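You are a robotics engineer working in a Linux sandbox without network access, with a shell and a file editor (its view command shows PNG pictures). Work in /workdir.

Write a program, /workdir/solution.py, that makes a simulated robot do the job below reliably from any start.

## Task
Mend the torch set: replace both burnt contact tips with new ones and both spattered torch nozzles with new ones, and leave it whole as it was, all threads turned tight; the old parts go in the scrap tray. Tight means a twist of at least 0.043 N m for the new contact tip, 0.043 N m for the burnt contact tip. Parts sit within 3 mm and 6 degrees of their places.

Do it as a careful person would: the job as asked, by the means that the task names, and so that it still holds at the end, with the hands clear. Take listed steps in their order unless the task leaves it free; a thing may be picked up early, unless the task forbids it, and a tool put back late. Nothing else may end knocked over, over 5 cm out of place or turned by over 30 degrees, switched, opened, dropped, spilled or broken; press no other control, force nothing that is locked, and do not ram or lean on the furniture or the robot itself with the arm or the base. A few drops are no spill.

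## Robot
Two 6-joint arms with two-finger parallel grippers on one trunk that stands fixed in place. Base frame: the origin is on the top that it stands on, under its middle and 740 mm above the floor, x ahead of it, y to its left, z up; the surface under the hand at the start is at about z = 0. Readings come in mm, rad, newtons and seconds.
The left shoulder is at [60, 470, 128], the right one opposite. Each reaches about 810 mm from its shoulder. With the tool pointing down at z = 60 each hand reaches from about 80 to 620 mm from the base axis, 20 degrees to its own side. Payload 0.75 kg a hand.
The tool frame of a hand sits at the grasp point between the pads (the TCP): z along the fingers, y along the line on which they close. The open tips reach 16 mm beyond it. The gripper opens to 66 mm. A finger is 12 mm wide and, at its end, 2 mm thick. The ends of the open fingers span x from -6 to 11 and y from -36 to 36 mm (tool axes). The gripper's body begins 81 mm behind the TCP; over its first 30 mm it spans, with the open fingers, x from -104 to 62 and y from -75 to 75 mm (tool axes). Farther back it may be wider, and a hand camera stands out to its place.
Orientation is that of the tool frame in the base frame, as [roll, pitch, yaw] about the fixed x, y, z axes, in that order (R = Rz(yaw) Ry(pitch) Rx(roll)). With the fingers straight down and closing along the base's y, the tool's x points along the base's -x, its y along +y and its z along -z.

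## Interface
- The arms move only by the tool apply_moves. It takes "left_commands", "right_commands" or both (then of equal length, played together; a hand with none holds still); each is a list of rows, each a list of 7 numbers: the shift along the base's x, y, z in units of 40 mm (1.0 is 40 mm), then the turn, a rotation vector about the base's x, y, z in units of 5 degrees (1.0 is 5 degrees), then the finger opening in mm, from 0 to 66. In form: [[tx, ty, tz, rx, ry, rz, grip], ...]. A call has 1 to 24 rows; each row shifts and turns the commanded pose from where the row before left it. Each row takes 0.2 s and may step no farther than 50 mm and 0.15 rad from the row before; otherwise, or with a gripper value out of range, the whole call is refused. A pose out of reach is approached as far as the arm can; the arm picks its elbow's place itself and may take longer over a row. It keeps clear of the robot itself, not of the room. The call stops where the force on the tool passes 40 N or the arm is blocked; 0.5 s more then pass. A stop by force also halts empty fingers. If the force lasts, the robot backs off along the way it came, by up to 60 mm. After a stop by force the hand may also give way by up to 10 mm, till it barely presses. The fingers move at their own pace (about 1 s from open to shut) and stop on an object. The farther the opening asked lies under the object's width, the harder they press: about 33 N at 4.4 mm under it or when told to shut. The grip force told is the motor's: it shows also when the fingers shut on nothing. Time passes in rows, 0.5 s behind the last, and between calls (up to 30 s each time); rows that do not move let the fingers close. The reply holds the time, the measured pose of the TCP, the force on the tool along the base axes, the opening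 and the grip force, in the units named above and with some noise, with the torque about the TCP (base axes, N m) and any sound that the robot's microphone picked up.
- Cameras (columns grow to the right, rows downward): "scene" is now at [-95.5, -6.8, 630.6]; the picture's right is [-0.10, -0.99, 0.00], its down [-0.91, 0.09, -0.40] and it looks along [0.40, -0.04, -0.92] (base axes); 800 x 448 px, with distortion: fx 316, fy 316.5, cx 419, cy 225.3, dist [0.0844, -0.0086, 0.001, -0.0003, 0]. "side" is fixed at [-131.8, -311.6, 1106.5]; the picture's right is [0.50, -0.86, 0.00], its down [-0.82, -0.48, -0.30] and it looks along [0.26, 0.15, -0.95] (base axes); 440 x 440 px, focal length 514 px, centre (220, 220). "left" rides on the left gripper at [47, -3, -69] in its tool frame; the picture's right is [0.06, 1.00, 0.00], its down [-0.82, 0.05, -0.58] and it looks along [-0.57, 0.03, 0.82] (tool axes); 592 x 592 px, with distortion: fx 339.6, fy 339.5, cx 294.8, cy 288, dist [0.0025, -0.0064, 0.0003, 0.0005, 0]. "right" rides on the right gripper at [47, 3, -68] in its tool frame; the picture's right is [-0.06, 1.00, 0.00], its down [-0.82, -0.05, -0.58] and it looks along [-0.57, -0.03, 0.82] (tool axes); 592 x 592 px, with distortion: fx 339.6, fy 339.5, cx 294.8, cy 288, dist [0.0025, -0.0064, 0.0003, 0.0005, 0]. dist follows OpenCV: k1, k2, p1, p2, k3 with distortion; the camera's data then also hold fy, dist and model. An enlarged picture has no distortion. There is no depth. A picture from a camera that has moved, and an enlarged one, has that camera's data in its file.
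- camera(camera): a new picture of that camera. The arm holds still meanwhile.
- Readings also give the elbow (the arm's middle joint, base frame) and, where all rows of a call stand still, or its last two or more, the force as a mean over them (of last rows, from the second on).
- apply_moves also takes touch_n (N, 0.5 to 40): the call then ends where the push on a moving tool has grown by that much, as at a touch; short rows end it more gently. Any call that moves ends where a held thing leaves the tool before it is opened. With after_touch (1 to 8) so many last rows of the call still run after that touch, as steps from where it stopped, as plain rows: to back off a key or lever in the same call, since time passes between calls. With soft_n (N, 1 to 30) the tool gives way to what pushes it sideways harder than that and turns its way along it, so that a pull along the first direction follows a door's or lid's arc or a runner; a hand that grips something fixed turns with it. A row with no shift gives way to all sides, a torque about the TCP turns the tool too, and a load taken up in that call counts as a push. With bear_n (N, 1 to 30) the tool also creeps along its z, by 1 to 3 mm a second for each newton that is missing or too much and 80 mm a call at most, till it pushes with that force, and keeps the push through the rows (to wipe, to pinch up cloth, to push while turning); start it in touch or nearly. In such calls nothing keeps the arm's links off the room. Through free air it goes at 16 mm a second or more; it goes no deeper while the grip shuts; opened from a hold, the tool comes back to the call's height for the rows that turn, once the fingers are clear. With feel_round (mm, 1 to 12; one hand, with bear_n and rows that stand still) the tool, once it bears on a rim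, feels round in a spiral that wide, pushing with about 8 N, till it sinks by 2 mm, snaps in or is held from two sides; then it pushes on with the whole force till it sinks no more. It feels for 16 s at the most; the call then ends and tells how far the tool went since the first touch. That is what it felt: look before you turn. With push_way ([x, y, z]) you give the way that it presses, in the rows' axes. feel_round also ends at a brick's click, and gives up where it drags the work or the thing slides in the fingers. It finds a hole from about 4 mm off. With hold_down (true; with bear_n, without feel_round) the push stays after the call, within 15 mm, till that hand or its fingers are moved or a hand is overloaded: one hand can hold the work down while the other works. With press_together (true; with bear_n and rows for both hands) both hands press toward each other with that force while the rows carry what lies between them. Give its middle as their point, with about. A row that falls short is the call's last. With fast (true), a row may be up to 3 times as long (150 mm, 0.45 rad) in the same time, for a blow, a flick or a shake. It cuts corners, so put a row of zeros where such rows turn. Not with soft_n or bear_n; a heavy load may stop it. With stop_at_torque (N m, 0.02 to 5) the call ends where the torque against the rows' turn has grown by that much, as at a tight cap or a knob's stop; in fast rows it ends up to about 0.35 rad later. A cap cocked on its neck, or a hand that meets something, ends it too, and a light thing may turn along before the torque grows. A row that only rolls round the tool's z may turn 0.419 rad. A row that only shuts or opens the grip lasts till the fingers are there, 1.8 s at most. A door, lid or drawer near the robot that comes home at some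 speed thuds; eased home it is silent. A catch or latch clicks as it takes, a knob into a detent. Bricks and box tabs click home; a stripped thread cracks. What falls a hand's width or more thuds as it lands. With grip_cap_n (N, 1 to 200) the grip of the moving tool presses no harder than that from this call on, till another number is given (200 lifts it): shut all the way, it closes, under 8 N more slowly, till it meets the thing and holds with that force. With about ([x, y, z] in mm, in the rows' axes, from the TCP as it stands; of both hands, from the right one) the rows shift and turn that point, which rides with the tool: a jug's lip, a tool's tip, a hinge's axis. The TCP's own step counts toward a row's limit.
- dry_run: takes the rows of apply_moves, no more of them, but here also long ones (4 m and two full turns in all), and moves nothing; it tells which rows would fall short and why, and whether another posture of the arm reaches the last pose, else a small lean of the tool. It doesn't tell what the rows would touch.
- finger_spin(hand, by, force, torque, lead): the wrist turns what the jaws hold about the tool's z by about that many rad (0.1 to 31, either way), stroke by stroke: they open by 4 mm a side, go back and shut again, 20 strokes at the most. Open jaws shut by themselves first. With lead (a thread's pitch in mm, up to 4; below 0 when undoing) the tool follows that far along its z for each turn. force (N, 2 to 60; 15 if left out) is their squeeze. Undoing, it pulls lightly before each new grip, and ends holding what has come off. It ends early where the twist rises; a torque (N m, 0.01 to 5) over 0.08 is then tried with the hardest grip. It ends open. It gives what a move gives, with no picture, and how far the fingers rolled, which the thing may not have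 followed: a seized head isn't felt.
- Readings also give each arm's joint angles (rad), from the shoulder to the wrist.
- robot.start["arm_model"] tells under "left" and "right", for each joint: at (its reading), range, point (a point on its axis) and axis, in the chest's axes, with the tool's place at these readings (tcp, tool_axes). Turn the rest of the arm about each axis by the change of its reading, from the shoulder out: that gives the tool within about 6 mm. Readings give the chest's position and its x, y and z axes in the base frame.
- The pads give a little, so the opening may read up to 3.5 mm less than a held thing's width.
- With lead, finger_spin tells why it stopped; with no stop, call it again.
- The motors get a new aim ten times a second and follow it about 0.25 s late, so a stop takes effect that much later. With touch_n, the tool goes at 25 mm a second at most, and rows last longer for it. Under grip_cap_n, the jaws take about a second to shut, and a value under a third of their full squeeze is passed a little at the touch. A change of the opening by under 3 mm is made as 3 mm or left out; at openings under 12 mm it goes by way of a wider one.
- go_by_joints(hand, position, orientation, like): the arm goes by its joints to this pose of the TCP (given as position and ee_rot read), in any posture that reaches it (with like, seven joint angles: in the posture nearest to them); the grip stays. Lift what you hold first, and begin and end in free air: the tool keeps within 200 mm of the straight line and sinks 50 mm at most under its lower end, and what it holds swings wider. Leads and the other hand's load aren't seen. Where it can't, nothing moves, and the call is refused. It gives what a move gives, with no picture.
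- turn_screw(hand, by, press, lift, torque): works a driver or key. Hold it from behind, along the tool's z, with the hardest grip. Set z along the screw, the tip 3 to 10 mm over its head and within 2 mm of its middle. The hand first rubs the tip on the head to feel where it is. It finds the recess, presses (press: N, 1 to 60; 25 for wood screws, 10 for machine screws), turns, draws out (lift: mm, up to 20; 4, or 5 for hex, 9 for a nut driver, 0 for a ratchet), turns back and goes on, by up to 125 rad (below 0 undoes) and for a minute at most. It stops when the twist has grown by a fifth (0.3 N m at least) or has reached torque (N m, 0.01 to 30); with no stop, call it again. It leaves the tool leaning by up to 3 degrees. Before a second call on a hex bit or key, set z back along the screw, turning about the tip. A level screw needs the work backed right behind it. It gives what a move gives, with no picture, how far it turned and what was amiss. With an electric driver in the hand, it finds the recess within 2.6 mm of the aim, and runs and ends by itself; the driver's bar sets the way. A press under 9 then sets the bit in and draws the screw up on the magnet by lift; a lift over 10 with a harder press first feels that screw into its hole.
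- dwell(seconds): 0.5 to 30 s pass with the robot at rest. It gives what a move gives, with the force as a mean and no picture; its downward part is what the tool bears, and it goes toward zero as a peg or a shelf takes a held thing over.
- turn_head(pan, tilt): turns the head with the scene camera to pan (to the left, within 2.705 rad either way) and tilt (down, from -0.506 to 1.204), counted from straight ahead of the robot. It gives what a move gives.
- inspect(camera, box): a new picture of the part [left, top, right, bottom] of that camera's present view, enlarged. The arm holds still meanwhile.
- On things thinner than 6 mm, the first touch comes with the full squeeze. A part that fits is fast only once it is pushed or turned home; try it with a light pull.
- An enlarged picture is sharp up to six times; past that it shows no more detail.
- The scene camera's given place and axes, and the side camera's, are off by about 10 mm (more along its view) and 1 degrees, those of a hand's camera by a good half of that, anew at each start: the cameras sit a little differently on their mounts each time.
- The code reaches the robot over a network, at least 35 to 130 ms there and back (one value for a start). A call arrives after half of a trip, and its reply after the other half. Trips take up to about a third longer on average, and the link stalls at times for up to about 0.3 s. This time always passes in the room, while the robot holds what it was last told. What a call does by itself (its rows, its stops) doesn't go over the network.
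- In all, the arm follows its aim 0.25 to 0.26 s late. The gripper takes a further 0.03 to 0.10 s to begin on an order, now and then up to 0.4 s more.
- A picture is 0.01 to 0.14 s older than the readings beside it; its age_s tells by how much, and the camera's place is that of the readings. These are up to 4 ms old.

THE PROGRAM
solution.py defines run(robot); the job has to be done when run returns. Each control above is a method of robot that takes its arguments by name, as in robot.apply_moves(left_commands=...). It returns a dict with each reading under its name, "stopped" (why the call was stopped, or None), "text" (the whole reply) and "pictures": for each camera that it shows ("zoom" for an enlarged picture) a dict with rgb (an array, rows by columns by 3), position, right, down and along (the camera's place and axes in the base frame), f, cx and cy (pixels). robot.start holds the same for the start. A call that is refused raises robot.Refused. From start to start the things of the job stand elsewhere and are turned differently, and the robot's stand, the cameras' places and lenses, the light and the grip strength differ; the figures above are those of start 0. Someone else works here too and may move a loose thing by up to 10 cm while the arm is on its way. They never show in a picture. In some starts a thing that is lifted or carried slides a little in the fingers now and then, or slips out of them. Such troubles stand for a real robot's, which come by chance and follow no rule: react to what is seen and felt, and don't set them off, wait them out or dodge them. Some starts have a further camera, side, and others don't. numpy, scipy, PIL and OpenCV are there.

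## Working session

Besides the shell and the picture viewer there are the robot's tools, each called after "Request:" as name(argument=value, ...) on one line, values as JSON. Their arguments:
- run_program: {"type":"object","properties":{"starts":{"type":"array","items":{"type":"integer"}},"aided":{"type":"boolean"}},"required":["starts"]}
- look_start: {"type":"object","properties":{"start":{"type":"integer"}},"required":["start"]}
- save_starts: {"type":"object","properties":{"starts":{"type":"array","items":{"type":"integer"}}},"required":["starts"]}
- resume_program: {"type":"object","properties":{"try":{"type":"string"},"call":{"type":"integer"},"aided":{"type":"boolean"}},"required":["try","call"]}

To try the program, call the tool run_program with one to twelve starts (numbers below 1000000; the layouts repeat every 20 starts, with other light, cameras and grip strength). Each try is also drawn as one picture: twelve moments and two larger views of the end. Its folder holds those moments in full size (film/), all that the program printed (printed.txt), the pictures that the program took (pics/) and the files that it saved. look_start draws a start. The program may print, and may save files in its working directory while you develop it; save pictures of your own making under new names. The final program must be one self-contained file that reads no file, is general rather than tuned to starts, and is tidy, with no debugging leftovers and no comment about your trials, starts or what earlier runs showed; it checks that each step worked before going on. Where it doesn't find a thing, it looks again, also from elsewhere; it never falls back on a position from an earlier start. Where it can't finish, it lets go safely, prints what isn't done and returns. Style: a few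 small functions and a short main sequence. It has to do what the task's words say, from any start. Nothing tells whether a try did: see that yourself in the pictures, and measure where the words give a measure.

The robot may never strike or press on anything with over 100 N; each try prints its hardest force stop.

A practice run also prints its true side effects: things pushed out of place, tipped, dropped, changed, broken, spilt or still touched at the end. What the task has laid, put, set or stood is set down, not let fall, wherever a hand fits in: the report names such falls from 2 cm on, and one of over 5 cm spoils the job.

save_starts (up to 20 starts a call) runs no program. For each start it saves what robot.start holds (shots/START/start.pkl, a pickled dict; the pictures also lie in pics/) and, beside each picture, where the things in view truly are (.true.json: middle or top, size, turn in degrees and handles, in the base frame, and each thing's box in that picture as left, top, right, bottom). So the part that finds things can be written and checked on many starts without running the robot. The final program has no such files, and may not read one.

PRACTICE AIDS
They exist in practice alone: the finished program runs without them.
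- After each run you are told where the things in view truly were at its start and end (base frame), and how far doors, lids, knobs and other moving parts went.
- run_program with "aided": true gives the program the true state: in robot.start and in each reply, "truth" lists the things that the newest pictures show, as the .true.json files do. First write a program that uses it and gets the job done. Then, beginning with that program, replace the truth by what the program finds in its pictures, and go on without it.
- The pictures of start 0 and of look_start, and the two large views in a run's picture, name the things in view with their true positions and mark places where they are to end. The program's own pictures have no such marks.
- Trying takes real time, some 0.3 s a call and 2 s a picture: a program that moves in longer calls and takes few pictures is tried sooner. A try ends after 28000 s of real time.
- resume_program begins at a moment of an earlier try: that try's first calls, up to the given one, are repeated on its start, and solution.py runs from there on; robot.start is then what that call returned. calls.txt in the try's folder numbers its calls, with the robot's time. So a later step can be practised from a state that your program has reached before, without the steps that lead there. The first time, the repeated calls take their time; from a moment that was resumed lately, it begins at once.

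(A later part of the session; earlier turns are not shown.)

```bash
cd /workdir/dev; cat p5_job.py
```

```text
# ---------------------------------------------------------------- handling parts

# A grasp is the tool's pose in the part's frame as the fingers shut (tool) and once the part has
# swung into line with the pads (held). Its cost counts against the room that it leaves.
Grasp = namedtuple('Grasp', 'tool held width opening cost')
Plan = namedtuple('Plan', 'room arm part grasp')
NO_PLAN = Plan(-1000, None, None, None)
DIRECT = (0, 15, 30, 45), (0, -15, 15, -30, 30)
RELAY = range(-45, 46, 15), (0, -20, 20, -40, 40, 90)


def pinch(pitch, flip, depth):
    """The tool, in a part's frame, coming from +y with its pads on the part and its tips depth past the axis."""
    return aimed(-90, pitch) @ turned('z', flip) @ shift(x=-3.3, z=depth - FINGER_END[0])


def standing_grasps(part):
    kind = part.kind
    waist = shift(z=kind.waist) if part.pose[2, 2] > 0 else turned('x', 180)
    tools = [waist @ turned('z', spin) @ pinch(pitch, flip, kind.depth + 3)
             for spin, pitch, flip in product(range(0, 360, 20), (89, 70, 55, 40), (0, 180))]
    return [Grasp(tool, tool, 2 * kind.radius, 2 * kind.radius + 16, 0) for tool in tools]


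def lying_grasps(kind, pitches, skews):
    """Grasps across a lying part, askew to it, or by its ends (skew 90), that just clear what it lies on."""
    grasps = []
    for pitch, flip, skew, roll, offset, spare in product(pitches, (0, 180), skews, kind.rolls, kind.offsets, (10, 5)):
        swing, width = (0, kind.length) if skew == 90 else (np.radians(abs(skew)), 2 * kind.radius)
        opening = min(width / np.cos(swing) + 14 * np.tan(swing) + spare, 66)
        start = turned('z', roll) @ pinch(pitch, flip, 0)
        depth = (moved(start, np.vstack(finger(opening, FINGER_END)))[:, 1].min() + kind.depth) / -start[1, 2]
        tool, held = (turned('y', degrees) @ start @ shift(z=depth) for degrees in (skew, 0))
        cost = 1.5 * (spare < 8) + 2 * swing + abs(roll) / 25 + abs(offset) / 30 + abs(pitch) / 90
        if depth > 2 and skew != 90:
            grasps.append(Grasp(shift(z=offset) @ tool, shift(z=offset) @ held, width, opening, cost))
        elif depth > 2 and roll == 0 and offset == kind.offsets[0]:
            grasps.append(Grasp(tool, tool, width, opening, cost + 0.5))
    return grasps


def spun(T, step=30):
    return np.array([pose(T[:3, 3]) @ turned('z', spin) @ pose(R=T[:3, :3]) for spin in range(0, 360, step)])


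def resting(bench, kind, spots, standing):
    """Poses for a part, lying and maybe standing, on those of the spots that are farthest from other things."""
    solids = bench.things()
    spots = [np.r_[spot[:2], bench.support_height(spot)] for spot in spots]
    spots.sort(key=lambda spot: -clearance(solids, ball(spot + (0, 0, 5), 1)))
    ways = [shift(z=kind.radius) @ turned('x', 90), shift(z=kind.length / 2)][:1 + standing]
    return np.vstack([spun(pose(spot) @ way) for spot in spots[:4] for way in ways])


def tray_places(bench, kind):
    if bench.tray is None:
        raise Trouble('the scrap tray is not in sight')
    return resting(bench, kind, moved(bench.tray, np.array(list(product((-45, 0, 45), (-45, 0, 45), [0])))), True)


def table_places(bench, arm, part, standing=False):
    """Free places near the arm. An old part has to stay within reach of the left arm, which serves the tray."""
    ys = (0, 340) if arm.side == 'left' else (-340, -100) if part.body is part.kind.new else (-40, 120)
    spots = [spot for spot in product(range(60, 340, 20), range(*ys, 20)) if not bench.in_tray(spot)]
    return resting(bench, part.kind, np.array(spots), standing)


def plan(bench, arm, part, ways, places):
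    """The grasp that leaves the most room, both at the part and at one of the places.
    ways holds the pitches and skews to try on a lying part."""
    grasps = standing_grasps(part) if upright(part.pose) else lying_grasps(part.kind, *ways)
    tools, solids, best = part.pose @ [grasp.tool for grasp in grasps], bench.solids(arm, part), NO_PLAN
    taking = -np.array([grasp.cost for grasp in grasps], float)
    for opening in {grasp.opening for grasp in grasps}:
        ks = [k for k, grasp in enumerate(grasps) if grasp.opening == opening]
        taking[ks] += arm.rate(tools[ks], solids, opening)
    for failed in bench.failed_grasps:
        taking -= 2 * ((apart(tools, failed) < 30) & (angle(tools, failed) < 0.2))
    promising = (k for k in np.argsort(-taking)[:200]
                 if taking[k] > max(best.room + 0.1, -10) and arm.allowed(tools[k]))
    for k in islice(promising, 40):
        room = min(taking[k], arm.rate(places @ grasps[k].held, solids, grasps[k].opening).max())
        best = roomiest([best, Plan(room, arm, part, grasps[k])])
    return best


def roomiest(plans):
    return max(plans, key=lambda option: option.room, default=NO_PLAN)


def grab(bench, arm, part, grasp, lift):
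    """From the pose behind the grasp: goes in, shuts and lifts the part."""
    goal = part.pose @ grasp.tool
    bench.failed_grasps.append(goal)
    arm.open(grasp.opening)
    arm.settle(goal @ shift(z=-part.kind.depth - part.kind.radius - 5), 1.1)
    arm.creep(goal)
    if apart(arm.pose, goal) > 8:
        raise Trouble(f'the {arm.side} hand does not get to the {part.kind.name}')
    arm.shut(grasp.width)
    arm.glide(shift(z=lift) @ goal, 8)
    if arm.pose[2, 3] < goal[2, 3] + lift / 2 or not arm.holds(grasp.width):
        if arm.reading('width') > 4:
            arm.creep(goal)
        raise Trouble(f'the {part.kind.name} does not come up')
    bench.failed_grasps.pop()
    arm.load = part._replace(pose=inv(grasp.held))


def pick(bench, arm, part, grasp):
    """Picks up a loose part after a close look. Returns False if it lies otherwise than planned for."""
    arm.open(max(grasp.opening, 36))
    bench.travel(arm, part.pose @ grasp.tool @ BACK_OFF)
    bench.loose = [other for other in bench.loose if other is not part]
    others = bench.hiding() + [part_points(other) for other in bench.loose]
    view = arm.view(ball(part.pose[:3, 3], part.kind.length / 2 + 16), others)
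    T, share = fit_loose(view, part)
    if share < 0.6:
        raise Trouble(f'the {part.kind.name} is no longer where it was')
    seen = part._replace(pose=T)
    if apart(seen.pose, part.pose) > 12 or angle(seen.pose, part.pose) > 0.3:
        bench.loose.append(seen)
        return False
    grab(bench, arm, seen, grasp, 30)
    return True


def best_place(bench, arm, places):
    tools = places @ inv(arm.load.pose)
    room = arm.rate(tools, bench.solids(arm), arm.reading('width') + 10)
    roomy = [k for k in np.argsort(-room) if room[k] > -4]
    if not roomy:
        raise Trouble(f'the {arm.side} arm has no room to put the {arm.load.kind.name} down')
    return places[next((k for k in roomy if arm.allowed(tools[k])), roomy[0])]


def let_go(arm):
    arm.open(max(arm.reading('width') + 10, 20))
    arm.glide(arm.pose @ BACK_OFF, 8)


def set_down(arm, place):
    """Lowers the load to its place, lets go and returns it as it then stands."""
    part = arm.load._replace(pose=place)
    arm.creep(shift(z=-0.5) @ place @ inv(arm.load.pose))
    let_go(arm)
    return part


def lay_aside(bench, arm, standing=False):
    place = best_place(bench, arm, table_places(bench, arm, arm.load, standing))
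    bench.travel(arm, shift(z=35) @ place @ inv(arm.load.pose))
    bench.loose.append(set_down(arm, place))


def plan_relay(bench, parts):
    """The best plan to lay one of the parts on a free spot, whichever way it is taken."""
    return roomiest(plan(bench, arm, part, RELAY, table_places(bench, arm, part))
                    for arm, part in product(bench.arms.values(), parts))


def fetch(bench, arms, kind, body, places):
    """Brings a loose part into one of the arms so that it can go to one of the places, and returns that arm.
    A part that lies badly for that, or else one that is in its way, is first laid on a free spot."""
    for _ in range(6):
        parts = bench.search(kind, body)
        if not parts:
            raise Trouble(f'no {kind.name} is to be found')
        direct = chosen = roomiest(plan(bench, arm, part, DIRECT, places) for arm, part in product(arms, parts))
        if direct.room < 1.5:
            relay = plan_relay(bench, parts)
            chosen = relay if relay.room > direct.room + 1 else direct
        if chosen.room < 0:
            near = [other for other in bench.loose if any(0 < apart(other.pose, part.pose) < 70 for part in parts)]
            chosen = roomiest([chosen, plan_relay(bench, near)])
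        if chosen.room < -8:
            raise Trouble(f'no hand fits in at the {kind.name}')
        bench.park(bench.other(chosen.arm))
        if pick(bench, *chosen[1:]):
            if chosen is direct:
                return chosen.arm
            lay_aside(bench, chosen.arm)
            bench.park()
    raise Trouble(f'the {kind.name} cannot be taken the right way round')


def discard(bench, arm):
    """Sets the load down in the tray, with a look before and after at whether the tray is there."""
    place = best_place(bench, arm, tray_places(bench, arm.load.kind))
    bench.travel(arm, shift(z=60) @ place @ inv(arm.load.pose))
    T, share = fit([bench.scene()], [(cuboid(*TRAY), YELLOW)], bench.tray, (4, 4, 0, 0, 0, 2), False)
    if share < 0.4 or apart(T, bench.tray) > 8:
        raise Trouble('the scrap tray has moved')
    part = set_down(arm, place)
    bench.survey()
    if not bench.in_tray(place[:3, 3]):
        raise Trouble(f'the old {part.kind.name} is not in the tray')
    bench.stow(part)


# ---------------------------------------------------------------- working on a neck

def watch(bench, arm, neck):
    """Measures where the load sits in the fingers, from the free hand and the head, and returns its pose."""
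    part = arm.load._replace(pose=arm.pose @ arm.load.pose)
    focus = np.vstack([ball(part.pose[:3, 3], part.kind.length / 2 + 12), ball(neck.pose[:3, 3] + (0, 0, 115), 22)])
    views = [steadied(bench.other(arm).view(focus, arm.cover()), neck), bench.scene(focus)]
    T, share = fit(views, part.body, part.pose, (2.5, 2.5, 3, 5, 5, 0))
    if share < 0.65:
        T, share = clearest([(T, share), fit(views, part.body, part.pose, (5, 5, 8, 12, 12, 0))])
    if share < 0.45:
        raise Trouble(f'the {part.kind.name} cannot be seen in the fingers')
    arm.load = part._replace(pose=inv(arm.pose) @ T)
    return T


def line_up(bench, arm, neck, place):
    """Moves and looks by turns until the load is seen at a place over the neck."""
    for _ in range(6):
        arm.settle(place @ inv(arm.load.pose), 0.8, 10)
        T = inv(place) @ watch(bench, arm, neck)
        if norm(T[:3, 3]) < 1.5 and norm(T[:2, 2]) < 0.04:
            return
    raise Trouble(f'the {arm.load.kind.name} cannot be lined up with the neck')


def sink(arm, place):
    """Lowers the load from over a neck to its place there and tells whether it got there.
    A nozzle that catches on a shoulder of the neck feels its way past."""
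    def tool_at(height):
        return shift(z=height - kind.loose) @ place @ inv(arm.load.pose)

    def under(height):
        return (arm.pose @ arm.load.pose)[2, 3] < height
    kind = arm.load.kind
    arm.settle(tool_at(kind.entry + 3), 0.6, 6)
    arm.glide(tool_at(kind.seat + 3), 6)
    if under(kind.seat + 9):
        arm.settle(tool_at(kind.seat + 3), 0.6, 6)
        arm.glide(tool_at(kind.loose - 2.5), 3)
    for _ in range(2):
        if kind is NOZZLE and not under(kind.seat - 1.5):
            arm.follow(np.tile(arm.aim, (2, 1)), bear_n=8, feel_round=4, push_way=[0, 0, -1])
    return under(kind.seat - 1.5)


def put_on(bench, arm, neck):
    """Lines the load up over the neck, lowers it until it rests there and lets go."""
    kind, helper = arm.load.kind, bench.other(arm)
    place = best_place(bench, arm, spun(neck.pose @ shift(z=kind.loose), 10))
    over = shift(z=kind.entry + 17 - kind.loose) @ place
    bench.travel(arm, shift(z=10) @ over @ inv(arm.load.pose))
    facing = np.degrees(np.arctan2(*-arm.pose[1::-1, 2]))
    bench.travel(helper, bench.viewpoint(helper, neck.pose[:3, 3] + (0, 0, kind.entry), (25, 35, 45), 230, facing))
    bench.sight(helper)
    for _ in range(4):
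        line_up(bench, arm, neck, over)
        if sink(arm, place):
            neck.parts.append(arm.load._replace(pose=place))
            let_go(arm)
            return bench.park(helper, arm)
    raise Trouble(f'the {kind.name} does not go on the neck')


def from_above(bench, neck, height, opening):
    """Brings the neck's own arm down round what stands on the neck. Returns the arm and its pose."""
    arm = bench.arms[neck.side]
    over = pose(neck.pose[:3, 3] + (0, 0, 225)) @ aimed(-160 * arm.sign, 90)
    arm.open(66)
    bench.travel(arm, over)
    bench.sight(arm)
    arm.open(opening)
    arm.settle(shift(z=-35) @ over, 2)
    return arm, shift(z=height - 225) @ over


def stroke(arm, goal, way, force, **options):
    """One turn of the tip by the wrist: clockwise for way 1. Returns whether it came to a stop."""
    arm.roll(-2.75 * way - arm.aim[5])
    arm.settle(goal @ turn('z', arm.q[5] - arm.joints(goal)[5]), 1, 8)
    arm.shut(2 * TIP.radius, force)
    stopped = arm.roll(5.3 * way, **options)
    if stopped:
        arm.roll(0.2 * way, 0.05)
    arm.open(20)
    return bool(stopped)


def unscrew(bench, neck):
    arm, goal = from_above(bench, neck, 166, 20)
    for _ in range(4):
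        stroke(arm, goal, -1, 200)
    let_go(arm)
    neck.parts[-1] = neck.parts[-1]._replace(pose=neck.pose @ shift(z=TIP.loose))


def tighten(bench, neck):
    """Turns the tip until two strokes in a row are stopped by the twist; the fingers' slip limits that twist."""
    arm, goal = from_above(bench, neck, 166, 20)
    stops = 0
    for _ in range(8):
        stops = stops + 1 if stroke(arm, goal, 1, 24, stop_at_torque=0.05) else 0
        if stops == 2:
            return let_go(arm)
    raise Trouble('the contact tip does not come tight')


def push_home(bench, neck):
    """Pushes the nozzle down, harder each time, until it is heard to snap in."""
    arm, goal = from_above(bench, neck, neck.parts[-1].pose[2, 3] + 8, 40)
    arm.settle(goal, 1.5, 8)
    arm.shut(2 * NOZZLE.radius)
    bench.rig.sounds.clear()
    for force in (22, 26, 30):
        if not any('snap' in sound for sound in bench.rig.sounds):
            arm.follow(np.tile(arm.aim, (24, 1)), bear_n=force)
    let_go(arm)


# ---------------------------------------------------------------- the job

def prepare(bench):
    bench.locate()
    bench.survey()
    for arm in bench.arms.values():
        bench.calibrate(arm)


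def pull_off(bench, neck):
    """Takes the uppermost part off a neck into the left hand, which reaches the tray."""
    left, kind = bench.arms['left'], neck.parts[-1].kind
    if kind is TIP:
        unscrew(bench, neck)
        bench.park(bench.arms['right'])
    part = neck.parts[-1]
    room, _, _, grasp = plan(bench, left, part, DIRECT, tray_places(bench, kind))
    if room < -4:
        raise Trouble(f'no hand fits in at the old {kind.name}')
    left.open(66)
    bench.travel(left, part.pose @ grasp.tool @ BACK_OFF)
    bench.sight(left)
    grab(bench, left, part, grasp, kind.entry - kind.home + kind.length / 2 + 5)
    neck.parts.pop()


def free_hands(bench, keep_old=False):
    """Sets loads down on the table, opens and draws back empty fingers, and parks the arms."""
    bench.rig.call('dwell', seconds=1)
    for arm in bench.arms.values():
        if not arm.load or arm.reading('width') < 4:
            if arm.pose[2, 3] < 220 or arm.opening == 0:
                let_go(arm)
        elif arm.load.body is arm.load.kind.new or not keep_old:
            lay_aside(bench, arm, standing=not keep_old)
    bench.park()


def recover(bench):
    """After a trouble, starts over with free hands and a fresh look."""
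    if bench.retries:
        free_hands(bench, keep_old=True)
        bench.survey()


def scrap(bench, side, kind):
    """Brings a neck's old part into the tray, from the neck or from where it has slipped to."""
    neck, left = bench.neck(side), bench.arms['left']
    recover(bench)
    if not left.load:
        if bench.carries(neck, kind, kind.old):
            pull_off(bench, neck)
        elif bench.search(kind, kind.old):
            fetch(bench, [left], kind, kind.old, tray_places(bench, kind))
        else:
            return bench.look_in_tray(kind)
    discard(bench, left)


def renew(bench, side, kind):
    """Fits a new part to a neck and makes it fast."""
    neck = bench.neck(side)
    recover(bench)
    if not bench.carries(neck, kind, kind.new):
        bench.survey()
        bench.face(neck)
        places = spun(neck.pose @ shift(z=kind.loose), 15)
        put_on(bench, fetch(bench, bench.arms.values(), kind, kind.new, places), neck)
    (tighten if kind is TIP else push_home)(bench, neck)
    if not bench.check(neck, kind, kind.new) or neck.parts[-1].pose[2, 3] > kind.home + 3:
        raise Trouble(f'the new {kind.name} is not home on its neck')


def attempt(bench, step, *arguments):
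    """Tries a step several times and tells whether it worked."""
    for retries in range(6):
        bench.retries = retries
        try:
            step(bench, *arguments)
            return True
        except Trouble as trouble:
            print(f'{step.__name__}: {trouble}')
    return False


def run(robot):
    bench = Bench(robot)
    stages = (scrap, NOZZLE), (scrap, TIP), (renew, TIP), (renew, NOZZLE)
    jobs = [(step, side, kind) for step, kind in stages for side in ('right', 'left')]
    if attempt(bench, prepare):
        while jobs and attempt(bench, *jobs[0]):
            jobs.pop(0)
    attempt(bench, free_hands)
    for step, side, kind in jobs:
        print(f'Not done: {step.__name__} the {side} {kind.name}.')
```

```bash
cd /workdir/dev; cat p1_shapes.py; cat t69.py; cat t68.py; cat ed1.py
```

```text
"""Mends the torch set.

The old nozzles are pulled off and the old contact tips unscrewed, and all go into the scrap tray.
Each new part is picked from the table, turned upright, lined up over its neck in the pictures of
the free hand and the head, and then screwed or pushed home from above.

Poses are 4 x 4 matrices in mm. The torch fixture is the reference for the cameras and the arms.
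"""
from collections import namedtuple
from itertools import islice, product

import cv2
import numpy as np
from numpy.linalg import inv, norm
from scipy.ndimage import gaussian_filter1d
from scipy.optimize import least_squares
from scipy.spatial.transform import Rotation


class Trouble(Exception):
    """A step did not work out."""


# ---------------------------------------------------------------- poses

def pose(p=(0, 0, 0), R=np.eye(3)):
    T = np.zeros(np.broadcast_shapes(np.shape(p)[:-1], np.shape(R)[:-2]) + (4, 4))
    T[..., :3, :3], T[..., :3, 3], T[..., 3, 3] = R, p, 1
    return T


def shift(x=0, y=0, z=0):
    return pose((x, y, z))


def twist(v):
    """The pose for a shift v[:3] and a rotation vector v[3:]."""
    v = np.asarray(v, float)
    R = Rotation.from_rotvec(v[..., 3:].reshape(-1, 3)).as_matrix()
    return pose(v[..., :3], R.reshape(v.shape[:-1] + (3, 3)))


def untwist(T):
    return np.r_[T[:3, 3], Rotation.from_matrix(T[:3, :3]).as_rotvec()]


def turn(axis, radians):
    return twist(np.multiply.outer(radians, np.eye(6)[3 + 'xyz'.index(axis)]))


def turned(axis, degrees):
    return turn(axis, np.radians(degrees))


def moved(T, points):
    return points @ np.swapaxes(T[..., :3, :3], -1, -2) + T[..., None, :3, 3]


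def line(start, end, count):
    """count poses on the straight way from start to end, start left out."""
    return start @ twist(np.outer(np.arange(1, count + 1) / count, untwist(inv(start) @ end)))


def apart(a, b):
    return norm(a[..., :3, 3] - b[..., :3, 3], axis=-1)


def angle(a, b):
    cosine = ((a[..., :3, :3] * b[..., :3, :3]).sum((-1, -2)) - 1) / 2
    return np.arccos(np.clip(cosine, -1, 1))


def along(T):
    """The pose with T's place and z axis whose x axis is level."""
    x, y, z = T[:3, 2]
    return pose(T[:3, 3]) @ turn('z', np.arctan2(x, -y)) @ turn('x', np.arccos(np.clip(z, -1, 1)))


def upright(T):
    return abs(T[2, 2]) > 0.8


def squared(T):
    """A loose part's pose: quite upright (or upside down) if it nearly is, else with its x axis level."""
    return pose(T[:3, 3]) @ turned('x', 0 if T[2, 2] > 0 else 180) if upright(T) else along(T)


def aimed(azimuth, pitch):
    """A tool that points to azimuth, pitch degrees below level, with its camera on top."""
    return turned('z', azimuth) @ turned('y', 90 + pitch) @ turned('z', 180)


# ---------------------------------------------------------------- shapes
# A body, for finding a thing in pictures, is a list of (convex point cloud, tint).
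# A solid, for keeping clear of it, is a rounded box: (pose, half sizes, radius).

TEAL, DARK, BURNT, BRASS, COPPER, YELLOW, WHITE, GREEN, OTHER = range(1, 10)


def lathe(*profile):
    a = np.linspace(0, 2 * np.pi, 48, endpoint=False)
    return np.vstack([np.c_[r * np.cos(a), r * np.sin(a), 0 * a + z] for r, z in profile])


def cuboid(low, high, step=16):
    axes = [np.linspace(a, b, int((b - a) / step) + 2) for a, b in zip(low, high)]
    grid = np.stack(np.meshgrid(*axes), -1).reshape(-1, 3)
    return grid[(np.isclose(grid, low) | np.isclose(grid, high)).any(1)]


def placed(T, body):
    return [(moved(T, cloud), tint) for cloud, tint in body]


def block(T, low, high):
    return T @ pose(np.add(low, high) / 2), np.subtract(high, low) / 2, 0


def rod(start, end, radius):
    way = np.subtract(end, start)
    T = along(pose(np.add(start, end) / 2, np.outer(way / norm(way), (0, 0, 1))))
    return T, np.array([0, 0, norm(way) / 2]), radius


def rods(T, table):
    return [rod(*moved(T, np.array(ends)), radius) for *ends, radius in table]


def distance(solid, points):
    T, half, radius = solid
    d = abs((points - T[:3, 3]) @ T[:3, :3]) - half
    return norm(np.maximum(d, 0), axis=-1) + np.minimum(d.max(-1), 0) - radius


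def clearance(solids, points, margins=0):
    """How far each set of points, less their margins, stays from the solids."""
    return np.min([(distance(solid, points) - margins).min(-1) for solid in solids], 0)


def finger(opening, *sections):
    """Points on both fingers from sections (z, lowest x, highest x, inner y, outer y)."""
    return [np.array([(x, side * (opening / 2 + y), z) for z, *ends in sections
                      for x in np.linspace(*ends[:2], 3) for y in ends[2:]]) for side in (-1, 1)]


FINGER_END = (16.3, -1.4, 8.6, -0.1, 1.6)
FINGER_MIDDLE = (-30, -18.2, 17.7, 4.65, 22.2)
FINGER_ROOT = (-55, -27, 30, 5, 30)
FINGER_SECTIONS = [*np.linspace(FINGER_END, FINGER_MIDDLE, 12), *np.linspace(FINGER_MIDDLE, FINGER_ROOT, 4)]
HAND_BLOCKS = [((-27, -75, -110), (30, 75, -81)), ((30, -12, -102), (64, 12, -70)),
               ((-112, -23, -148), (-27, 23, -100)), ((-35, -35, -215), (35, 35, -110))]
HAND_POINTS = np.vstack([cuboid(*corners) for corners in HAND_BLOCKS])

# A part's pose is at its middle with z toward the nose. On a neck, its middle is at the height `entry` as it
# starts to go on, at `seat` where the fit gets close, at `loose` when it rests there, and at `home` when it is fast.
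# To pick it up, the fingertips pass its axis by `depth`, at one of the `offsets` along it and leaning about it
# by one of the `rolls`; standing, it is taken at `waist`. `new` and `old` are its bodies.
Kind = namedtuple('Kind', 'name length radius entry seat loose home depth offsets rolls waist new old')
Part = namedtuple('Part', 'kind body pose')
STUB = lathe((2.9, -16), (3.85, -13.8), (3.85, -8))
BARREL = lathe((5, -8), (5, 10), (3, 16))
SKIRT = lathe((12, -30), (12.5, -29.5), (12.5, -8))
MUZZLE = lathe((12.5, -8), (12.5, 13.7), (10.05, 30))
TIP = Kind('contact tip', 32, 5, 157, 157, 153, 149, 4.4, (3,), (0, -10, 10), 3,
           [(STUB, COPPER), (BARREL, COPPER)], [(STUB, COPPER), (BARREL, BURNT)])
NOZZLE = Kind('nozzle', 60, 12.5, 195, 153, 147, 135, 9.5, (0, -18, 9), (0, -20, 20), -6,
              [(np.vstack([SKIRT, MUZZLE]), COPPER)], [(SKIRT, COPPER), (MUZZLE, BURNT)])

TABLE = ((-2000, -2000, -100), (2000, 2000, 0))
WALL = ((10, -2000, 0), (100, 2000, 2000))
PLATE = ((-39, -128.8, 0), (48.7, 128.8, 11))
CLAMP = ((2.5, -19.4, 11), (47.3, 19.4, 39.5))
NECK = [(lathe((11.5, 94.3), (11.5, 105)), DARK), (lathe((8.85, 105), (8.85, 121.8), (7.9, 122.8)), BRASS),
        (lathe((6.7, 122.8), (6.7, 140.5), (6.2, 141)), BRASS)]
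NECK_RODS = [((25, 0, 40), (0, 0, 85), 13), ((0, 0, 85), (0, 0, 112), 11.5), ((0, 0, 112), (0, 0, 136), 7)]
TRAY = ((-95, -95, 0), (95, 95, 30))
TRAY_FLOOR = ((-95, -95, 0), (95, 95, 4))
HOLDER = ((-60, -50, 0), (60, 50, 14))
HOLDER_PEGS = [((x, -20, 0), (x, -20, 25), 9) for x in (-30, 30)]
ROBOT_SOLIDS = [rod((0, 0, -20), (0, 0, 28), 50), rod((-5, 0, 60), (-170, 0, 640), 30),
                *(rod((60, y, 0), (60, y, 110), 68) for y in (-470, 470)),
                *(rod((60, y, -90), (60, y, -80), 130) for y in (-470, 470))]


def part_solid(part):
    return part.pose, np.array([0, 0, part.kind.length / 2 - part.kind.radius / 2]), part.kind.radius


def part_points(part, spare=0):
    radius, end = part.kind.radius + spare, part.kind.length / 2 + spare
    return moved(part.pose, lathe(*((radius, z) for z in np.linspace(-end, end, 5)))[::6])


import rec,t68,sys,numpy as np
m,_=rec.load_main()
for name in sys.argv[1:]:
    b,kind,places=t68.load(m,name); print('==',name)
    for part in b.lying(kind.new):
        for arm in b.arms.values():
            for ways,pl in ((m.DIRECT,places),(m.RELAY,m.table_places(b,arm,part))):
                p=m.plan(b,arm,part,ways,pl)
                if p.arm: t68.explain(m,b,p)
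"""state at a call of a recorded try: which solids limit the best grasps"""
import rec,sys,numpy as np,pickle
def state(run,n0):
    got={}
    def entry(m,R):
        f=m.fetch
        def fetch(b,*a):
            if R.n>=n0: got.update(m=m,b=b,a=a); raise rec.Done
            return f(b,*a)
        m.fetch=fetch; m.run(R)
    folder='/workdir/runs/'+run
    rec.go(None,entry,folder,10**6,'/workdir/dev/tmp',folder+'/main_copy.py')
    return got['m'],got['b'],got['a']
def dump(run,n0):
    m,b,(arms,kind,body,places)=state(run,n0)
    K=lambda p:(p.kind.name,p.body is p.kind.new,p.pose)
    d=dict(eye=b.eye,top=b.top,fixture=b.fixture,tray=b.tray,holder=b.holder,leaflet=b.leaflet,loose=[K(p) for p in b.loose],scrap=[K(p) for p in b.scrap],
      necks=[[K(p) for p in n.parts] for n in b.necks],err={s:a.error for s,a in b.arms.items()},readings={k:v for k,v in b.rig.readings.items() if k!='pictures'},kind=kind.name,places=places)
    pickle.dump(d,open(f'/workdir/dev/tmp/state_{run}_{n0}.pkl','wb'))
def load(m,name):
    d=pickle.load(open(f'/workdir/dev/tmp/state_{name}.pkl','rb'))
    class X: start=d['readings']
    b=m.Bench(X); kinds={k.name:k for k in (m.TIP,m.NOZZLE)}
    U=lambda n,new,T:m.Part(kinds[n],kinds[n].new if new else kinds[n].old,T)
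    b.set_fixture(d['fixture'])
    for k in('eye','top','tray','holder','leaflet'): setattr(b,k,d[k])
    b.loose=[U(*p) for p in d['loose']]; b.scrap=[U(*p) for p in d['scrap']]
    for n,ps in zip(b.necks,d['necks']): n.parts[:]=[U(*p) for p in ps]
    for s,a in b.arms.items(): a.error=d['err'][s]; a.allowed=lambda g:True
    return b,kinds[d['kind']],d['places']
def explain(m,b,p):
    arm=p.arm; T=p.part.pose@p.grasp.tool; out=[]
    qs=arm.joints(np.stack([m.shift(z=z)@T for z in (4,30,60)]+[m.shift(z=4)@T@m.BACK_OFF]))
    for s in b.solids(arm,p.part):
        r=arm.room(qs,[s],p.grasp.opening)
        if r.min()<6: out.append((r.round(1).tolist(),s[0][:3,3].round().tolist(),np.round(s[1]).tolist(),s[2]))
    print(f'room {p.room:.1f}',arm.side,p.part.kind.name,'toolz',T[:3,2].round(2),'x',T[:3,0].round(2),'w',p.grasp.width,'cost',round(p.grasp.cost,1))
    for o in sorted(out,key=lambda o:min(o[0])): print('    ',o)
if __name__=='__main__':
    dump(sys.argv[1],int(sys.argv[2]))
import re
def sub(path,a,b,n=1):
    s=open(path).read(); assert s.count(a)>=1,(path,a[:60]); assert n!=1 or s.count(a)==1,(path,'many',a[:60]); open(path,'w').write(s.replace(a,b))
def between(path,a,b,new):
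    s=open(path).read(); i=s.index(a); j=s.index(b,i) if b else len(s); open(path,'w').write(s[:i]+new+s[j:])
```

```bash
cd /workdir/dev; cat p2_see.py; cat summ.py; cat rec.py; ls ../runs | tail -30
```

```text
# ---------------------------------------------------------------- seeing

def stated_pose(picture):
    axes = np.c_[picture['right'], picture['down'], picture['along']]
    return pose(picture['position'], Rotation.from_matrix(axes).as_matrix())


def tint_maps(rgb):
    """For each tint, how much each pixel belongs to it (0 to 1). The green mat sets the white balance."""
    r, g, b = np.moveaxis(cv2.GaussianBlur(rgb, (0, 0), 0.8), 2, 0)
    light = r + g + b + 30
    red, blue = (r - g) / light, (b - g) / light
    mat = (red < -0.012) & (blue < 0.008) & (red + blue < -0.035) & (light > 200)
    if mat.mean() > 0.1:
        red, blue = red - np.median(red[mat]) - 0.045, blue - np.median(blue[mat]) - 0.04
    scores = {TEAL: np.minimum(blue - red - 0.032, light / 2000 - 0.04) / 0.025,
              DARK: np.log(215 / light) / 0.4,
              BURNT: np.minimum(np.log(240 / light) / 0.4, (red + 0.012) / 0.015),
              BRASS: (red - blue - 0.065) / 0.035,
              COPPER: np.minimum(red - 0.05, red + blue + 0.04) / 0.02,
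              YELLOW: np.minimum(-blue - 0.1, -red - blue - 0.045) / 0.02,
              WHITE: np.minimum(red + 0.025, light / 5000 - 0.075) / 0.012,
              GREEN: np.minimum(-0.015 - np.maximum(red, blue), light / 5000 - 0.03) / 0.01}
    return {tint: 0.5 + 0.5 * np.tanh(score) for tint, score in scores.items()}


def sample(image, uv):
    uv = np.clip(uv, -1e4, 1e4).astype(np.float32)
    return cv2.remap(image, uv[..., 0], uv[..., 1], cv2.INTER_LINEAR)


class View:
    """An undistorted picture from the camera pose T. cover holds convex clouds that hide what is behind them."""

    def __init__(self, picture, T, cover=()):
        self.T, self.cover = T, list(cover)
        self.f = np.array([picture['f'], picture.get('fy', picture['f'])])
        self.centre = np.array([picture['cx'], picture['cy']])
        self.rgb = np.asarray(picture['rgb'], np.float32)
        if 'dist' in picture:
            lens = np.vstack([np.c_[np.diag(self.f), self.centre], (0, 0, 1)])
            self.rgb = cv2.undistort(self.rgb, lens, np.array(picture['dist'], float))
        self.tints = tint_maps(self.rgb)

    def project(self, points):
        q = (points - self.T[:3, 3]) @ self.T[:3, :3]
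        return q[..., :2] / np.maximum(q[..., 2:], 1) * self.f + self.centre

    def depth(self, points):
        return (points - self.T[:3, 3]) @ self.T[:3, 2]

    def on_table(self, uv):
        way = np.c_[(uv - self.centre) / self.f, np.ones(len(uv))] @ self.T[:3, :3].T
        return self.T[:3, 3] - way * self.T[2, 3] / np.minimum(way[:, 2:], -0.05)

    def before(self, body):
        """The cover, cut off at the plane that holds the body's long axis and faces the camera."""
        if not body:
            return self.cover
        points = np.vstack([cloud for cloud, _ in body])
        centre, axis = points.mean(0), np.linalg.eigh(np.cov(points.T))[1][:, -1]
        facing = np.cross(axis, np.cross(self.T[:3, 3] - centre, axis))
        return [cloud[(cloud - centre) @ facing > 0] for cloud in self.cover]

    def paint(self, body):
        """A picture of the body's tints and the cover, and the corners of each piece's outline."""
        label, rims = np.zeros(self.rgb.shape[:2], np.uint8), []
        for cloud, tint in body + [(cloud, OTHER) for cloud in self.before(body)]:
            cloud = cloud[self.depth(cloud) > 8]
            if len(cloud) > 2:
                rim = cloud[cv2.convexHull(self.project(cloud).astype(np.float32), returnPoints=False)[:, 0]]
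                cv2.fillConvexPoly(label, np.int32(self.project(rim) * 16), tint, shift=4)
                rims.append((rim, tint))
        return label, rims


def outline(view, body, T, spacing=4):
    """Points (in the body's frame) on the visible outline of a body at T, their picture normals and tints."""
    label, rims = view.paint(placed(T, body))
    found = [np.zeros((0, 6))]
    for rim, tint in rims:
        if tint != OTHER:
            ahead = np.roll(rim, -1, 0)
            edge = view.project(ahead) - view.project(rim)
            length = norm(edge, axis=1)
            end = np.cumsum(length)
            walked = np.arange(spacing / 2, end[-1], spacing)
            k = np.searchsorted(end, walked)
            back = ((end[k] - walked) / length[k])[:, None]
            normals = edge[k, ::-1] * (1, -1) / length[k, None]
            found.append(np.c_[rim[k] * back + ahead[k] * (1 - back), normals, 0 * k + tint])
    found = np.vstack(found)
    uv = view.project(found[:, :3])
    shown = ((uv > 6) & (uv < np.array(label.shape[::-1]) - 7)).all(1)
    found, uv = found[shown], uv[shown]
    inner, outer = (label[tuple(np.int32(uv + d * found[:, 3:5] + 0.5).T[::-1])] for d in (-2.5, 2.5))
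    found = found[(inner == found[:, 5]) & (outer != inner) & (outer != OTHER)]
    return moved(inv(T), found[:, :3]), found[:, 3:5], found[:, 5].astype(int)


def tint_at(maps, uv, tints):
    values = np.zeros(uv.shape[:2], np.float32)
    for tint in np.unique(tints):
        values[tints == tint] = sample(maps[tint], uv[tints == tint])
    return values


def search(view, body, T, sigma):
    """A coarse twist of T that lays the body's outline on the picture, by sampling ever more narrowly."""
    rng, mean, spread = np.random.default_rng(0), np.zeros(6), 1.5 * np.diag(sigma) ** 2
    for _ in range(7):
        points, normals, tints = outline(view, body, T @ twist(mean), 7)
        if len(points) < 8:
            break
        trials = rng.multivariate_normal(mean, spread, 500)
        uv = np.swapaxes(view.project(moved(T @ twist(trials), points)), 0, 1)
        blur = float(np.clip(0.35 * np.median(uv.std(1)), 1.5, 12))
        soft = {tint: cv2.GaussianBlur(view.tints[tint], (0, 0), blur) for tint in np.unique(tints)}
        step = normals[:, None] * blur
        score = (tint_at(soft, uv - step, tints) - tint_at(soft, uv + step, tints)).mean(0)
        best = trials[np.argsort(0.002 * ((trials / sigma) ** 2).sum(1) - score)[:20]]
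        mean, spread = best.mean(0), 0.85 * np.cov(best.T) + 0.15 * spread
    return mean


def edges(view, uv, normals, tints, reach):
    """How many pixels along each normal the tint ends, and how clearly (0 to 1)."""
    t = np.arange(-reach - 4, reach + 4.1, 0.5)
    lines = uv[:, None] + t[:, None] * normals[:, None]
    drop = -9 * gaussian_filter1d(tint_at(view.tints, lines, tints), 3, axis=1, order=1)
    k = (drop * np.exp(-0.5 * (t / reach) ** 2))[:, 8:-8].argmax(1) + 8
    contrast = norm(gaussian_filter1d(sample(view.rgb, lines), 2, axis=1, order=1), axis=2)
    weight = contrast ** 3 * np.exp(-0.5 * ((t - t[k, None]) / 2) ** 2) + 1e-9
    return weight @ t / weight.sum(1), np.clip(2 * drop[np.arange(len(k)), k] - 0.3, 0, 1)


def fit(views, body, T, sigma, coarse=True):
    """The pose near T (sigma: mm and degrees, in T's axes) at which the body's outline fits the views,
    and the share of the outline that was found there."""
    sigma = np.r_[sigma[:3], np.radians(sigma[3:])] + 1e-4
    v = search(views[0], body, T, sigma) if coarse else np.zeros(6)
    for reach in (14, 10, 7, 5, 3, 3):
        rows = [np.zeros((0, 8))]
        for view in views:
            points, normals, tints = outline(view, body, T @ twist(v))
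            if len(points):
                uv = view.project(moved(T @ twist(v + np.vstack([np.zeros(6), np.diag(sigma) / 100])), points))
                slopes = 100 * ((uv[1:] - uv[0]) * normals).sum(2).T
                rows.append(np.column_stack([slopes, *edges(view, uv[0], normals, tints, reach)]))
        rows = np.vstack(rows)
        if len(rows) < 20:
            return T, 0
        slopes, miss, strength, step = rows[:, :6], rows[:, 6], rows[:, 7], np.zeros(6)
        for scale in reach * np.array([1, 0.6, 0.4, 0.3, 0.3]):
            weighted = slopes.T * strength / (scale + (miss - slopes @ step) ** 2 / scale) ** 2
            step = np.linalg.solve(weighted @ slopes + np.eye(6), weighted @ miss - v / sigma)
        v = v + step * sigma
    return T @ twist(v), np.mean((strength > 0.3) & (abs(miss - slopes @ step) < 1.5))


def clearest(fits):
    return max(fits, key=lambda found: found[1])


def ripple(view, T):
    """The logarithm of how much more a tip at T is rippled where its thread should be than at its nose."""
    x, y, _ = (inv(T) @ view.T)[:3, 3]
    strips = np.stack(np.meshgrid(3.5, (-2, 0, 2), np.r_[-14:-6.5:50j, 6.5:14:50j]), -1).reshape(6, 50, 3)
    light = np.log(sample(view.rgb, view.project(moved(T @ turn('z', np.arctan2(y, x)), strips))).sum(-1) + 30)
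    thread, nose = abs(gaussian_filter1d(light, 1.5, order=2)).reshape(3, 2, 50).mean((0, 2)) + 1e-6
    return np.log(thread / nose)


def fit_loose(view, part):
    """The pose of a lying or standing part near the given one, either way round, and its share."""
    sigma = (5, 5, 2, 2, 2, 0) if upright(part.pose) else (5, 2.5, 6, 5, 8, 0)
    fits = [fit([view], part.body, part.pose @ turned('y', degrees), sigma) for degrees in (0, 180)]
    scores = [share + (0.05 * ripple(view, T) if part.kind is TIP else 0) for T, share in fits]
    T, share = fits[int(scores[1] > scores[0] + 0.02)]
    return squared(T), share


def coverage(view, body, T):
    """How much of the visible area of a body at T shows the body's tints."""
    label = view.paint(placed(T, body))[0]
    return sum(view.tints[tint][label == tint].sum() for tint in {tint for _, tint in body}) / max(
        np.count_nonzero((label > 0) & (label != OTHER)), 1)


def regions(view, tint):
    """The connected regions of a tint as arrays of pixels (column, row), the largest first."""
    _, label, stats, _ = cv2.connectedComponentsWithStats(np.uint8(view.tints[tint] > 0.5))
    areas = stats[:, cv2.CC_STAT_AREA]
    return [np.argwhere(label == k)[:, ::-1].astype(np.int32) for k in np.argsort(-areas) if k and areas[k] > 300]


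def find_top(view):
    """The lowest and the highest x and y of the green table top."""
    for pixels in regions(view, GREEN):
        ends = np.percentile(view.on_table(pixels)[:, :2], (0.1, 99.9), axis=0)
        return ends.clip([(-200, -750), (560, 540)], [(-60, -540), (750, 750)])
    raise Trouble('the table is not in sight')


def patches(view, top, tint, size, height, least):
    """Level poses (x lengthwise) of rectangles of one tint at a height over the table top, the clearest first."""
    cell = max(1.5, size[1] / 20)
    grid = np.stack(np.meshgrid(*(np.arange(low - 90, high + 90, cell) for low, high in top.T), [height]), -1)[:, :, 0]
    plan = sample(view.tints[tint] * (view.paint([])[0] == 0), view.project(grid))
    _, label, stats, _ = cv2.connectedComponentsWithStats(np.uint8(plan > 0.5))
    plan[(label > 0) & (stats[label, cv2.CC_STAT_AREA] * cell ** 2 > max(4 * np.prod(size), 8000))] = 0
    plan[((grid[..., :2] < top[0]) | (grid[..., :2] > top[1])).any(-1)] = 0
    half, border = np.array(size) / 2, max(4, size[1] / 6)
    span = np.arange(-(count := int((norm(half) + border) / cell)), count + 1) * cell
    offsets = np.stack(np.meshgrid(span, span), -1)
    headings, scores = range(0, 180, 10), []
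    for heading in headings:
        beyond = (abs(offsets @ turned('z', heading)[:2, :2]) - half).max(-1)
        inside, around = beyond < 0, (beyond >= 0) & (beyond < border)
        scores.append(cv2.filter2D(plan, -1, np.float32(inside / inside.sum() - 0.8 * around / around.sum())))
    best, which = np.max(scores, 0), np.argmax(scores, 0)
    while best.max() > least:
        peak = np.unravel_index(best.argmax(), best.shape)
        T = pose(grid[peak]) @ turned('z', headings[which[peak]])
        yield T
        best[(abs((grid - grid[peak]) @ T[:3, :2]) < 1.7 * half).all(-1)] = 0


def find_leaflet(view):
    """The pose of the leaflet's foot (x away from the robot) and the half width that it may span, or None."""
    feet = []
    for pixels in regions(view, WHITE):
        rim = view.on_table(cv2.convexHull(pixels)[:, 0])
        rim = cv2.approxPolyDP(rim[:, :2].astype(np.float32), 8, True)[:, 0]
        for a, b in zip(rim, np.roll(rim, -1, 0)):
            middle, (dx, dy) = (a + b) / 2, (b - a) * np.sign(b[1] - a[1])
            if abs(dy) > 200 and abs(dx) < dy and 150 < middle[0] < 600 and abs(middle[1]) < 450:
                feet.append((shift(*middle) @ turn('z', np.arctan2(-dx, dy)), max(215, 425 - norm(b - a) / 2)))
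    return min(feet, key=lambda foot: foot[0][0, 3], default=None)


import sys,re,glob,os
for f in sorted(glob.glob(f'/workdir/runs/{sys.argv[1]}_start*'),key=os.path.getmtime):
    L=open(f+'/log.txt').read().split('\n')
    print('==',f.split('/')[-1],L[-2][:40])
    for l in L:
        if re.search(r'TROUBLE|REFUSED|Traceback|Error|fell short|crack|thud',l) or ('STOP' in l and 'torque grew' not in l): print('  ',re.sub(' +',' ',l)[:150])
"""Development wrapper: records calls, logs the program's steps to log.txt, can replay an earlier try up to a call."""
import sys, pickle, time, traceback, functools, io, contextlib, os
import numpy as np, cv2
np.set_printoptions(precision=1, suppress=True, linewidth=220)
class Done(BaseException): pass
def pack(reply):
    r=dict(reply)
    if r.get('pictures'):
        r['pictures']={k:{**p,'rgb':cv2.imencode('.png',np.asarray(p['rgb']),[cv2.IMWRITE_PNG_COMPRESSION,1])[1]} for k,p in r['pictures'].items()}
    return r
def unpack(reply):
    r=dict(reply)
    if r.get('pictures'):
        r['pictures']={k:{**p,'rgb':cv2.imdecode(p['rgb'],cv2.IMREAD_COLOR)} for k,p in r['pictures'].items()}
    return r
def read(folder):
    out=[]
    with open(folder+'/rec.pkl','rb') as f:
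        while True:
            try: out.append(pickle.load(f))
            except Exception: return out
class Refused(Exception): pass
class Recorder:
    def __init__(s,robot,replay=None,upto=0,out='.'):
        s.robot=robot; s.n=0; s.Refused=robot.Refused if robot else Refused; s.old=read(replay) if replay else None; s.upto=upto
        s.start=unpack(s.old[0][2]) if replay else robot.start
        s.f=open(out+'/rec.pkl','wb') if robot else None; s.logf=open(out+'/log.txt','w'); s.t=0; s.truth={}; s.depth=0; s.last=s.start
        if s.f: pickle.dump(('start',{},pack(s.start)),s.f)
    def log(s,*a): print(s.n,f't{s.t:.0f}',' '*s.depth,*a,file=s.logf,flush=True)
    def __getattr__(s,name):
        def call(**k):
            if s.old and s.n<s.upto:
                if s.n+1>=len(s.old): raise Done
                nm,kk,r=s.old[s.n+1]
                if nm!=name: s.log('DIVERGED',nm,name); raise Done
                s.n+=1
                if s.f: pickle.dump((nm,kk,r),s.f)
                if 'refused' in r: raise s.Refused(r['refused'])
                r=unpack(r)
            else:
                if not s.robot: raise Done
                try: r=getattr(s.robot,name)(**k)
                except s.Refused as e:
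                    s.n+=1; pickle.dump((name,k,{'refused':str(e)}),s.f); s.log('REFUSED',name,e); raise
                s.n+=1; pickle.dump((name,k,pack(r)),s.f); s.f.flush()
            s.t=r.get('time',s.t); s.last=r
            if r.get('stopped'): s.log('STOP',r['stopped'][:200])
            for l in r.get('text','').split('\n'):
                if 'heard' in l or 'sound' in l or 'fell short' in l: s.log('TEXT',l[:150])
            return r
        return call
def dv(m,a,b):
    v=m.untwist(m.inv(a)@b); return np.r_[v[:3],np.degrees(v[3:])]
def instrument(m,R):
    def wrap(owner,name,show=None,enter=None):
        f=getattr(owner,name,None)
        if f is None: return
        @functools.wraps(f)
        def g(*a,**k):
            if enter: R.log('>',name,enter(*a,**k)); R.depth+=1
            try: r=f(*a,**k)
            except m.Trouble as e:
                if not getattr(e,'seen',0): R.log('TROUBLE',name,e); e.seen=1
                raise
            finally:
                if enter: R.depth-=1
            if show:
                t=show(r,*a,**k)
                if t is not None: R.log(name,t)
            return r
        setattr(owner,name,g)
    P=lambda T:T[:3,3]
    wrap(m,'fit',lambda r,v,b,T,*a,**k:f'{r[1]:.2f} {dv(m,T,r[0])} at {P(r[0])}')
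    wrap(m.Arm,'learn',lambda r,a,T:f'{a.side} err {a.error[:6]*1e3} {a.error[6:]} res {[round(float(m.apart(a.links(q)[2],T)),1) for q,T in a.sightings[-5:]]}')
    wrap(m.Arm,'glide',lambda r,a,T,*x,**k:f"{a.side[0]} {P(T)} miss {P(a.pose)-P(T)} {np.degrees(m.angle(a.pose,T)):.1f} dq {((a.q-a.joints(T))*1e3).round()} F {a.reading('contact_force')}")
    wrap(m.Arm,'creep',lambda r,a,T:f"{a.side[0]} miss {P(a.pose)-P(T)} F {a.reading('contact_force')}")
    wrap(m.Arm,'roll',lambda r,a,x,*y,**k:f"{x:.1f} q6 {a.q[5]:.2f} p {P(a.pose)} Tz {a.reading('ft_torque')[2]} F {a.reading('contact_force')} w {a.reading('width')}")
    wrap(m.Arm,'shut',lambda r,a,*x,**k:f"w {a.reading('width')} f {a.reading('gripper_force')} p {P(a.pose)}")
    wrap(m.Arm,'travel',None,lambda a,T,*x,**k:f'{a.side} {P(T)} z {T[:3,2].round(1)} q {a.joints(T)}')
    wrap(m,'plan',lambda r,*a,**k:'none' if r.arm is None else f'room {r.room:.1f} {r.arm.side} {P(r.part.pose)} toolz {(r.part.pose@r.grasp.tool)[:3,2]} w {r.grasp.width} o {r.grasp.opening:.0f} skew {np.degrees(m.angle(r.grasp.tool,r.grasp.held)):.0f} cost {r.grasp.cost:.1f}')
    wrap(m,'watch',lambda r,b,a,n:f'{P(r)-P(n.pose)} lean {np.degrees(r[:2,2])}')
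    wrap(m.Bench,'check',lambda r,b,n,kind,body:f'{n.side} {kind.name} {"new" if body is kind.new else "old"} {r and round(n.parts[-1].pose[2,3],1)}')
    wrap(m.Bench,'survey',lambda r,b,*a,**k:f"tray {None if b.tray is None else P(b.tray)} holder {None if b.holder is None else P(b.holder)} leaflet {b.leaflet and P(b.leaflet[0])} "+' '.join(f'{p.kind.name[0]}{P(p.pose)}{p.pose[:3,2]}' for p in b.loose),lambda *a,**k:'')
    for n in('scrap','renew'): wrap(m,n,None,lambda b,neck,kind:f'{getattr(neck,"side",neck)} {kind.name}')
    for n in('prepare','pick','grab','put_on','discard','lay_aside','unscrew','tighten','push_home','free_hands','line_up'): wrap(m,n,None,lambda *a,**k:'')
    for n in('locate','calibrate','search'): wrap(m.Bench,n,None,lambda *a,**k:'')
def load_main(path='/workdir/dev/main.py'):
    import types
    src=open(path).read(); m=types.ModuleType('main'); m.__file__=path; sys.modules['main']=m; exec(compile(src,path,'exec'),m.__dict__); return m,src
def go(robot,entry=None,replay=None,upto=0,out='.',path='/workdir/dev/main.py'):
    m,src=load_main(path); R=Recorder(robot,replay,upto,out); instrument(m,R); t0=time.time()
    import harvest; harvest.hook(m,R,out)
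    if robot: open(out+'/main_copy.py','w').write(src)
    try: (entry or (lambda m,R:m.run(R)))(m,R)
    except Done: pass
    except Exception as e:
        R.log(traceback.format_exc()); print('CRASH',repr(e)[:150])
    R.log('END real',round(time.time()-t0))
    return m,R
035_start315
035_start316
035_start317
035_start318
035_start319
036_start316
036_start4020
036_start4021
036_start4022
036_start4023
036_start4024
036_start4025
036_start4026
036_start4027
036_start4028
036_start4029
036_start4030
037_start4025
038_start4031
038_start4032
038_start4033
038_start4034
038_start4035
038_start4036
038_start4037
038_start4038
038_start4039
038_start77016
038_start77017
038_start77019
```

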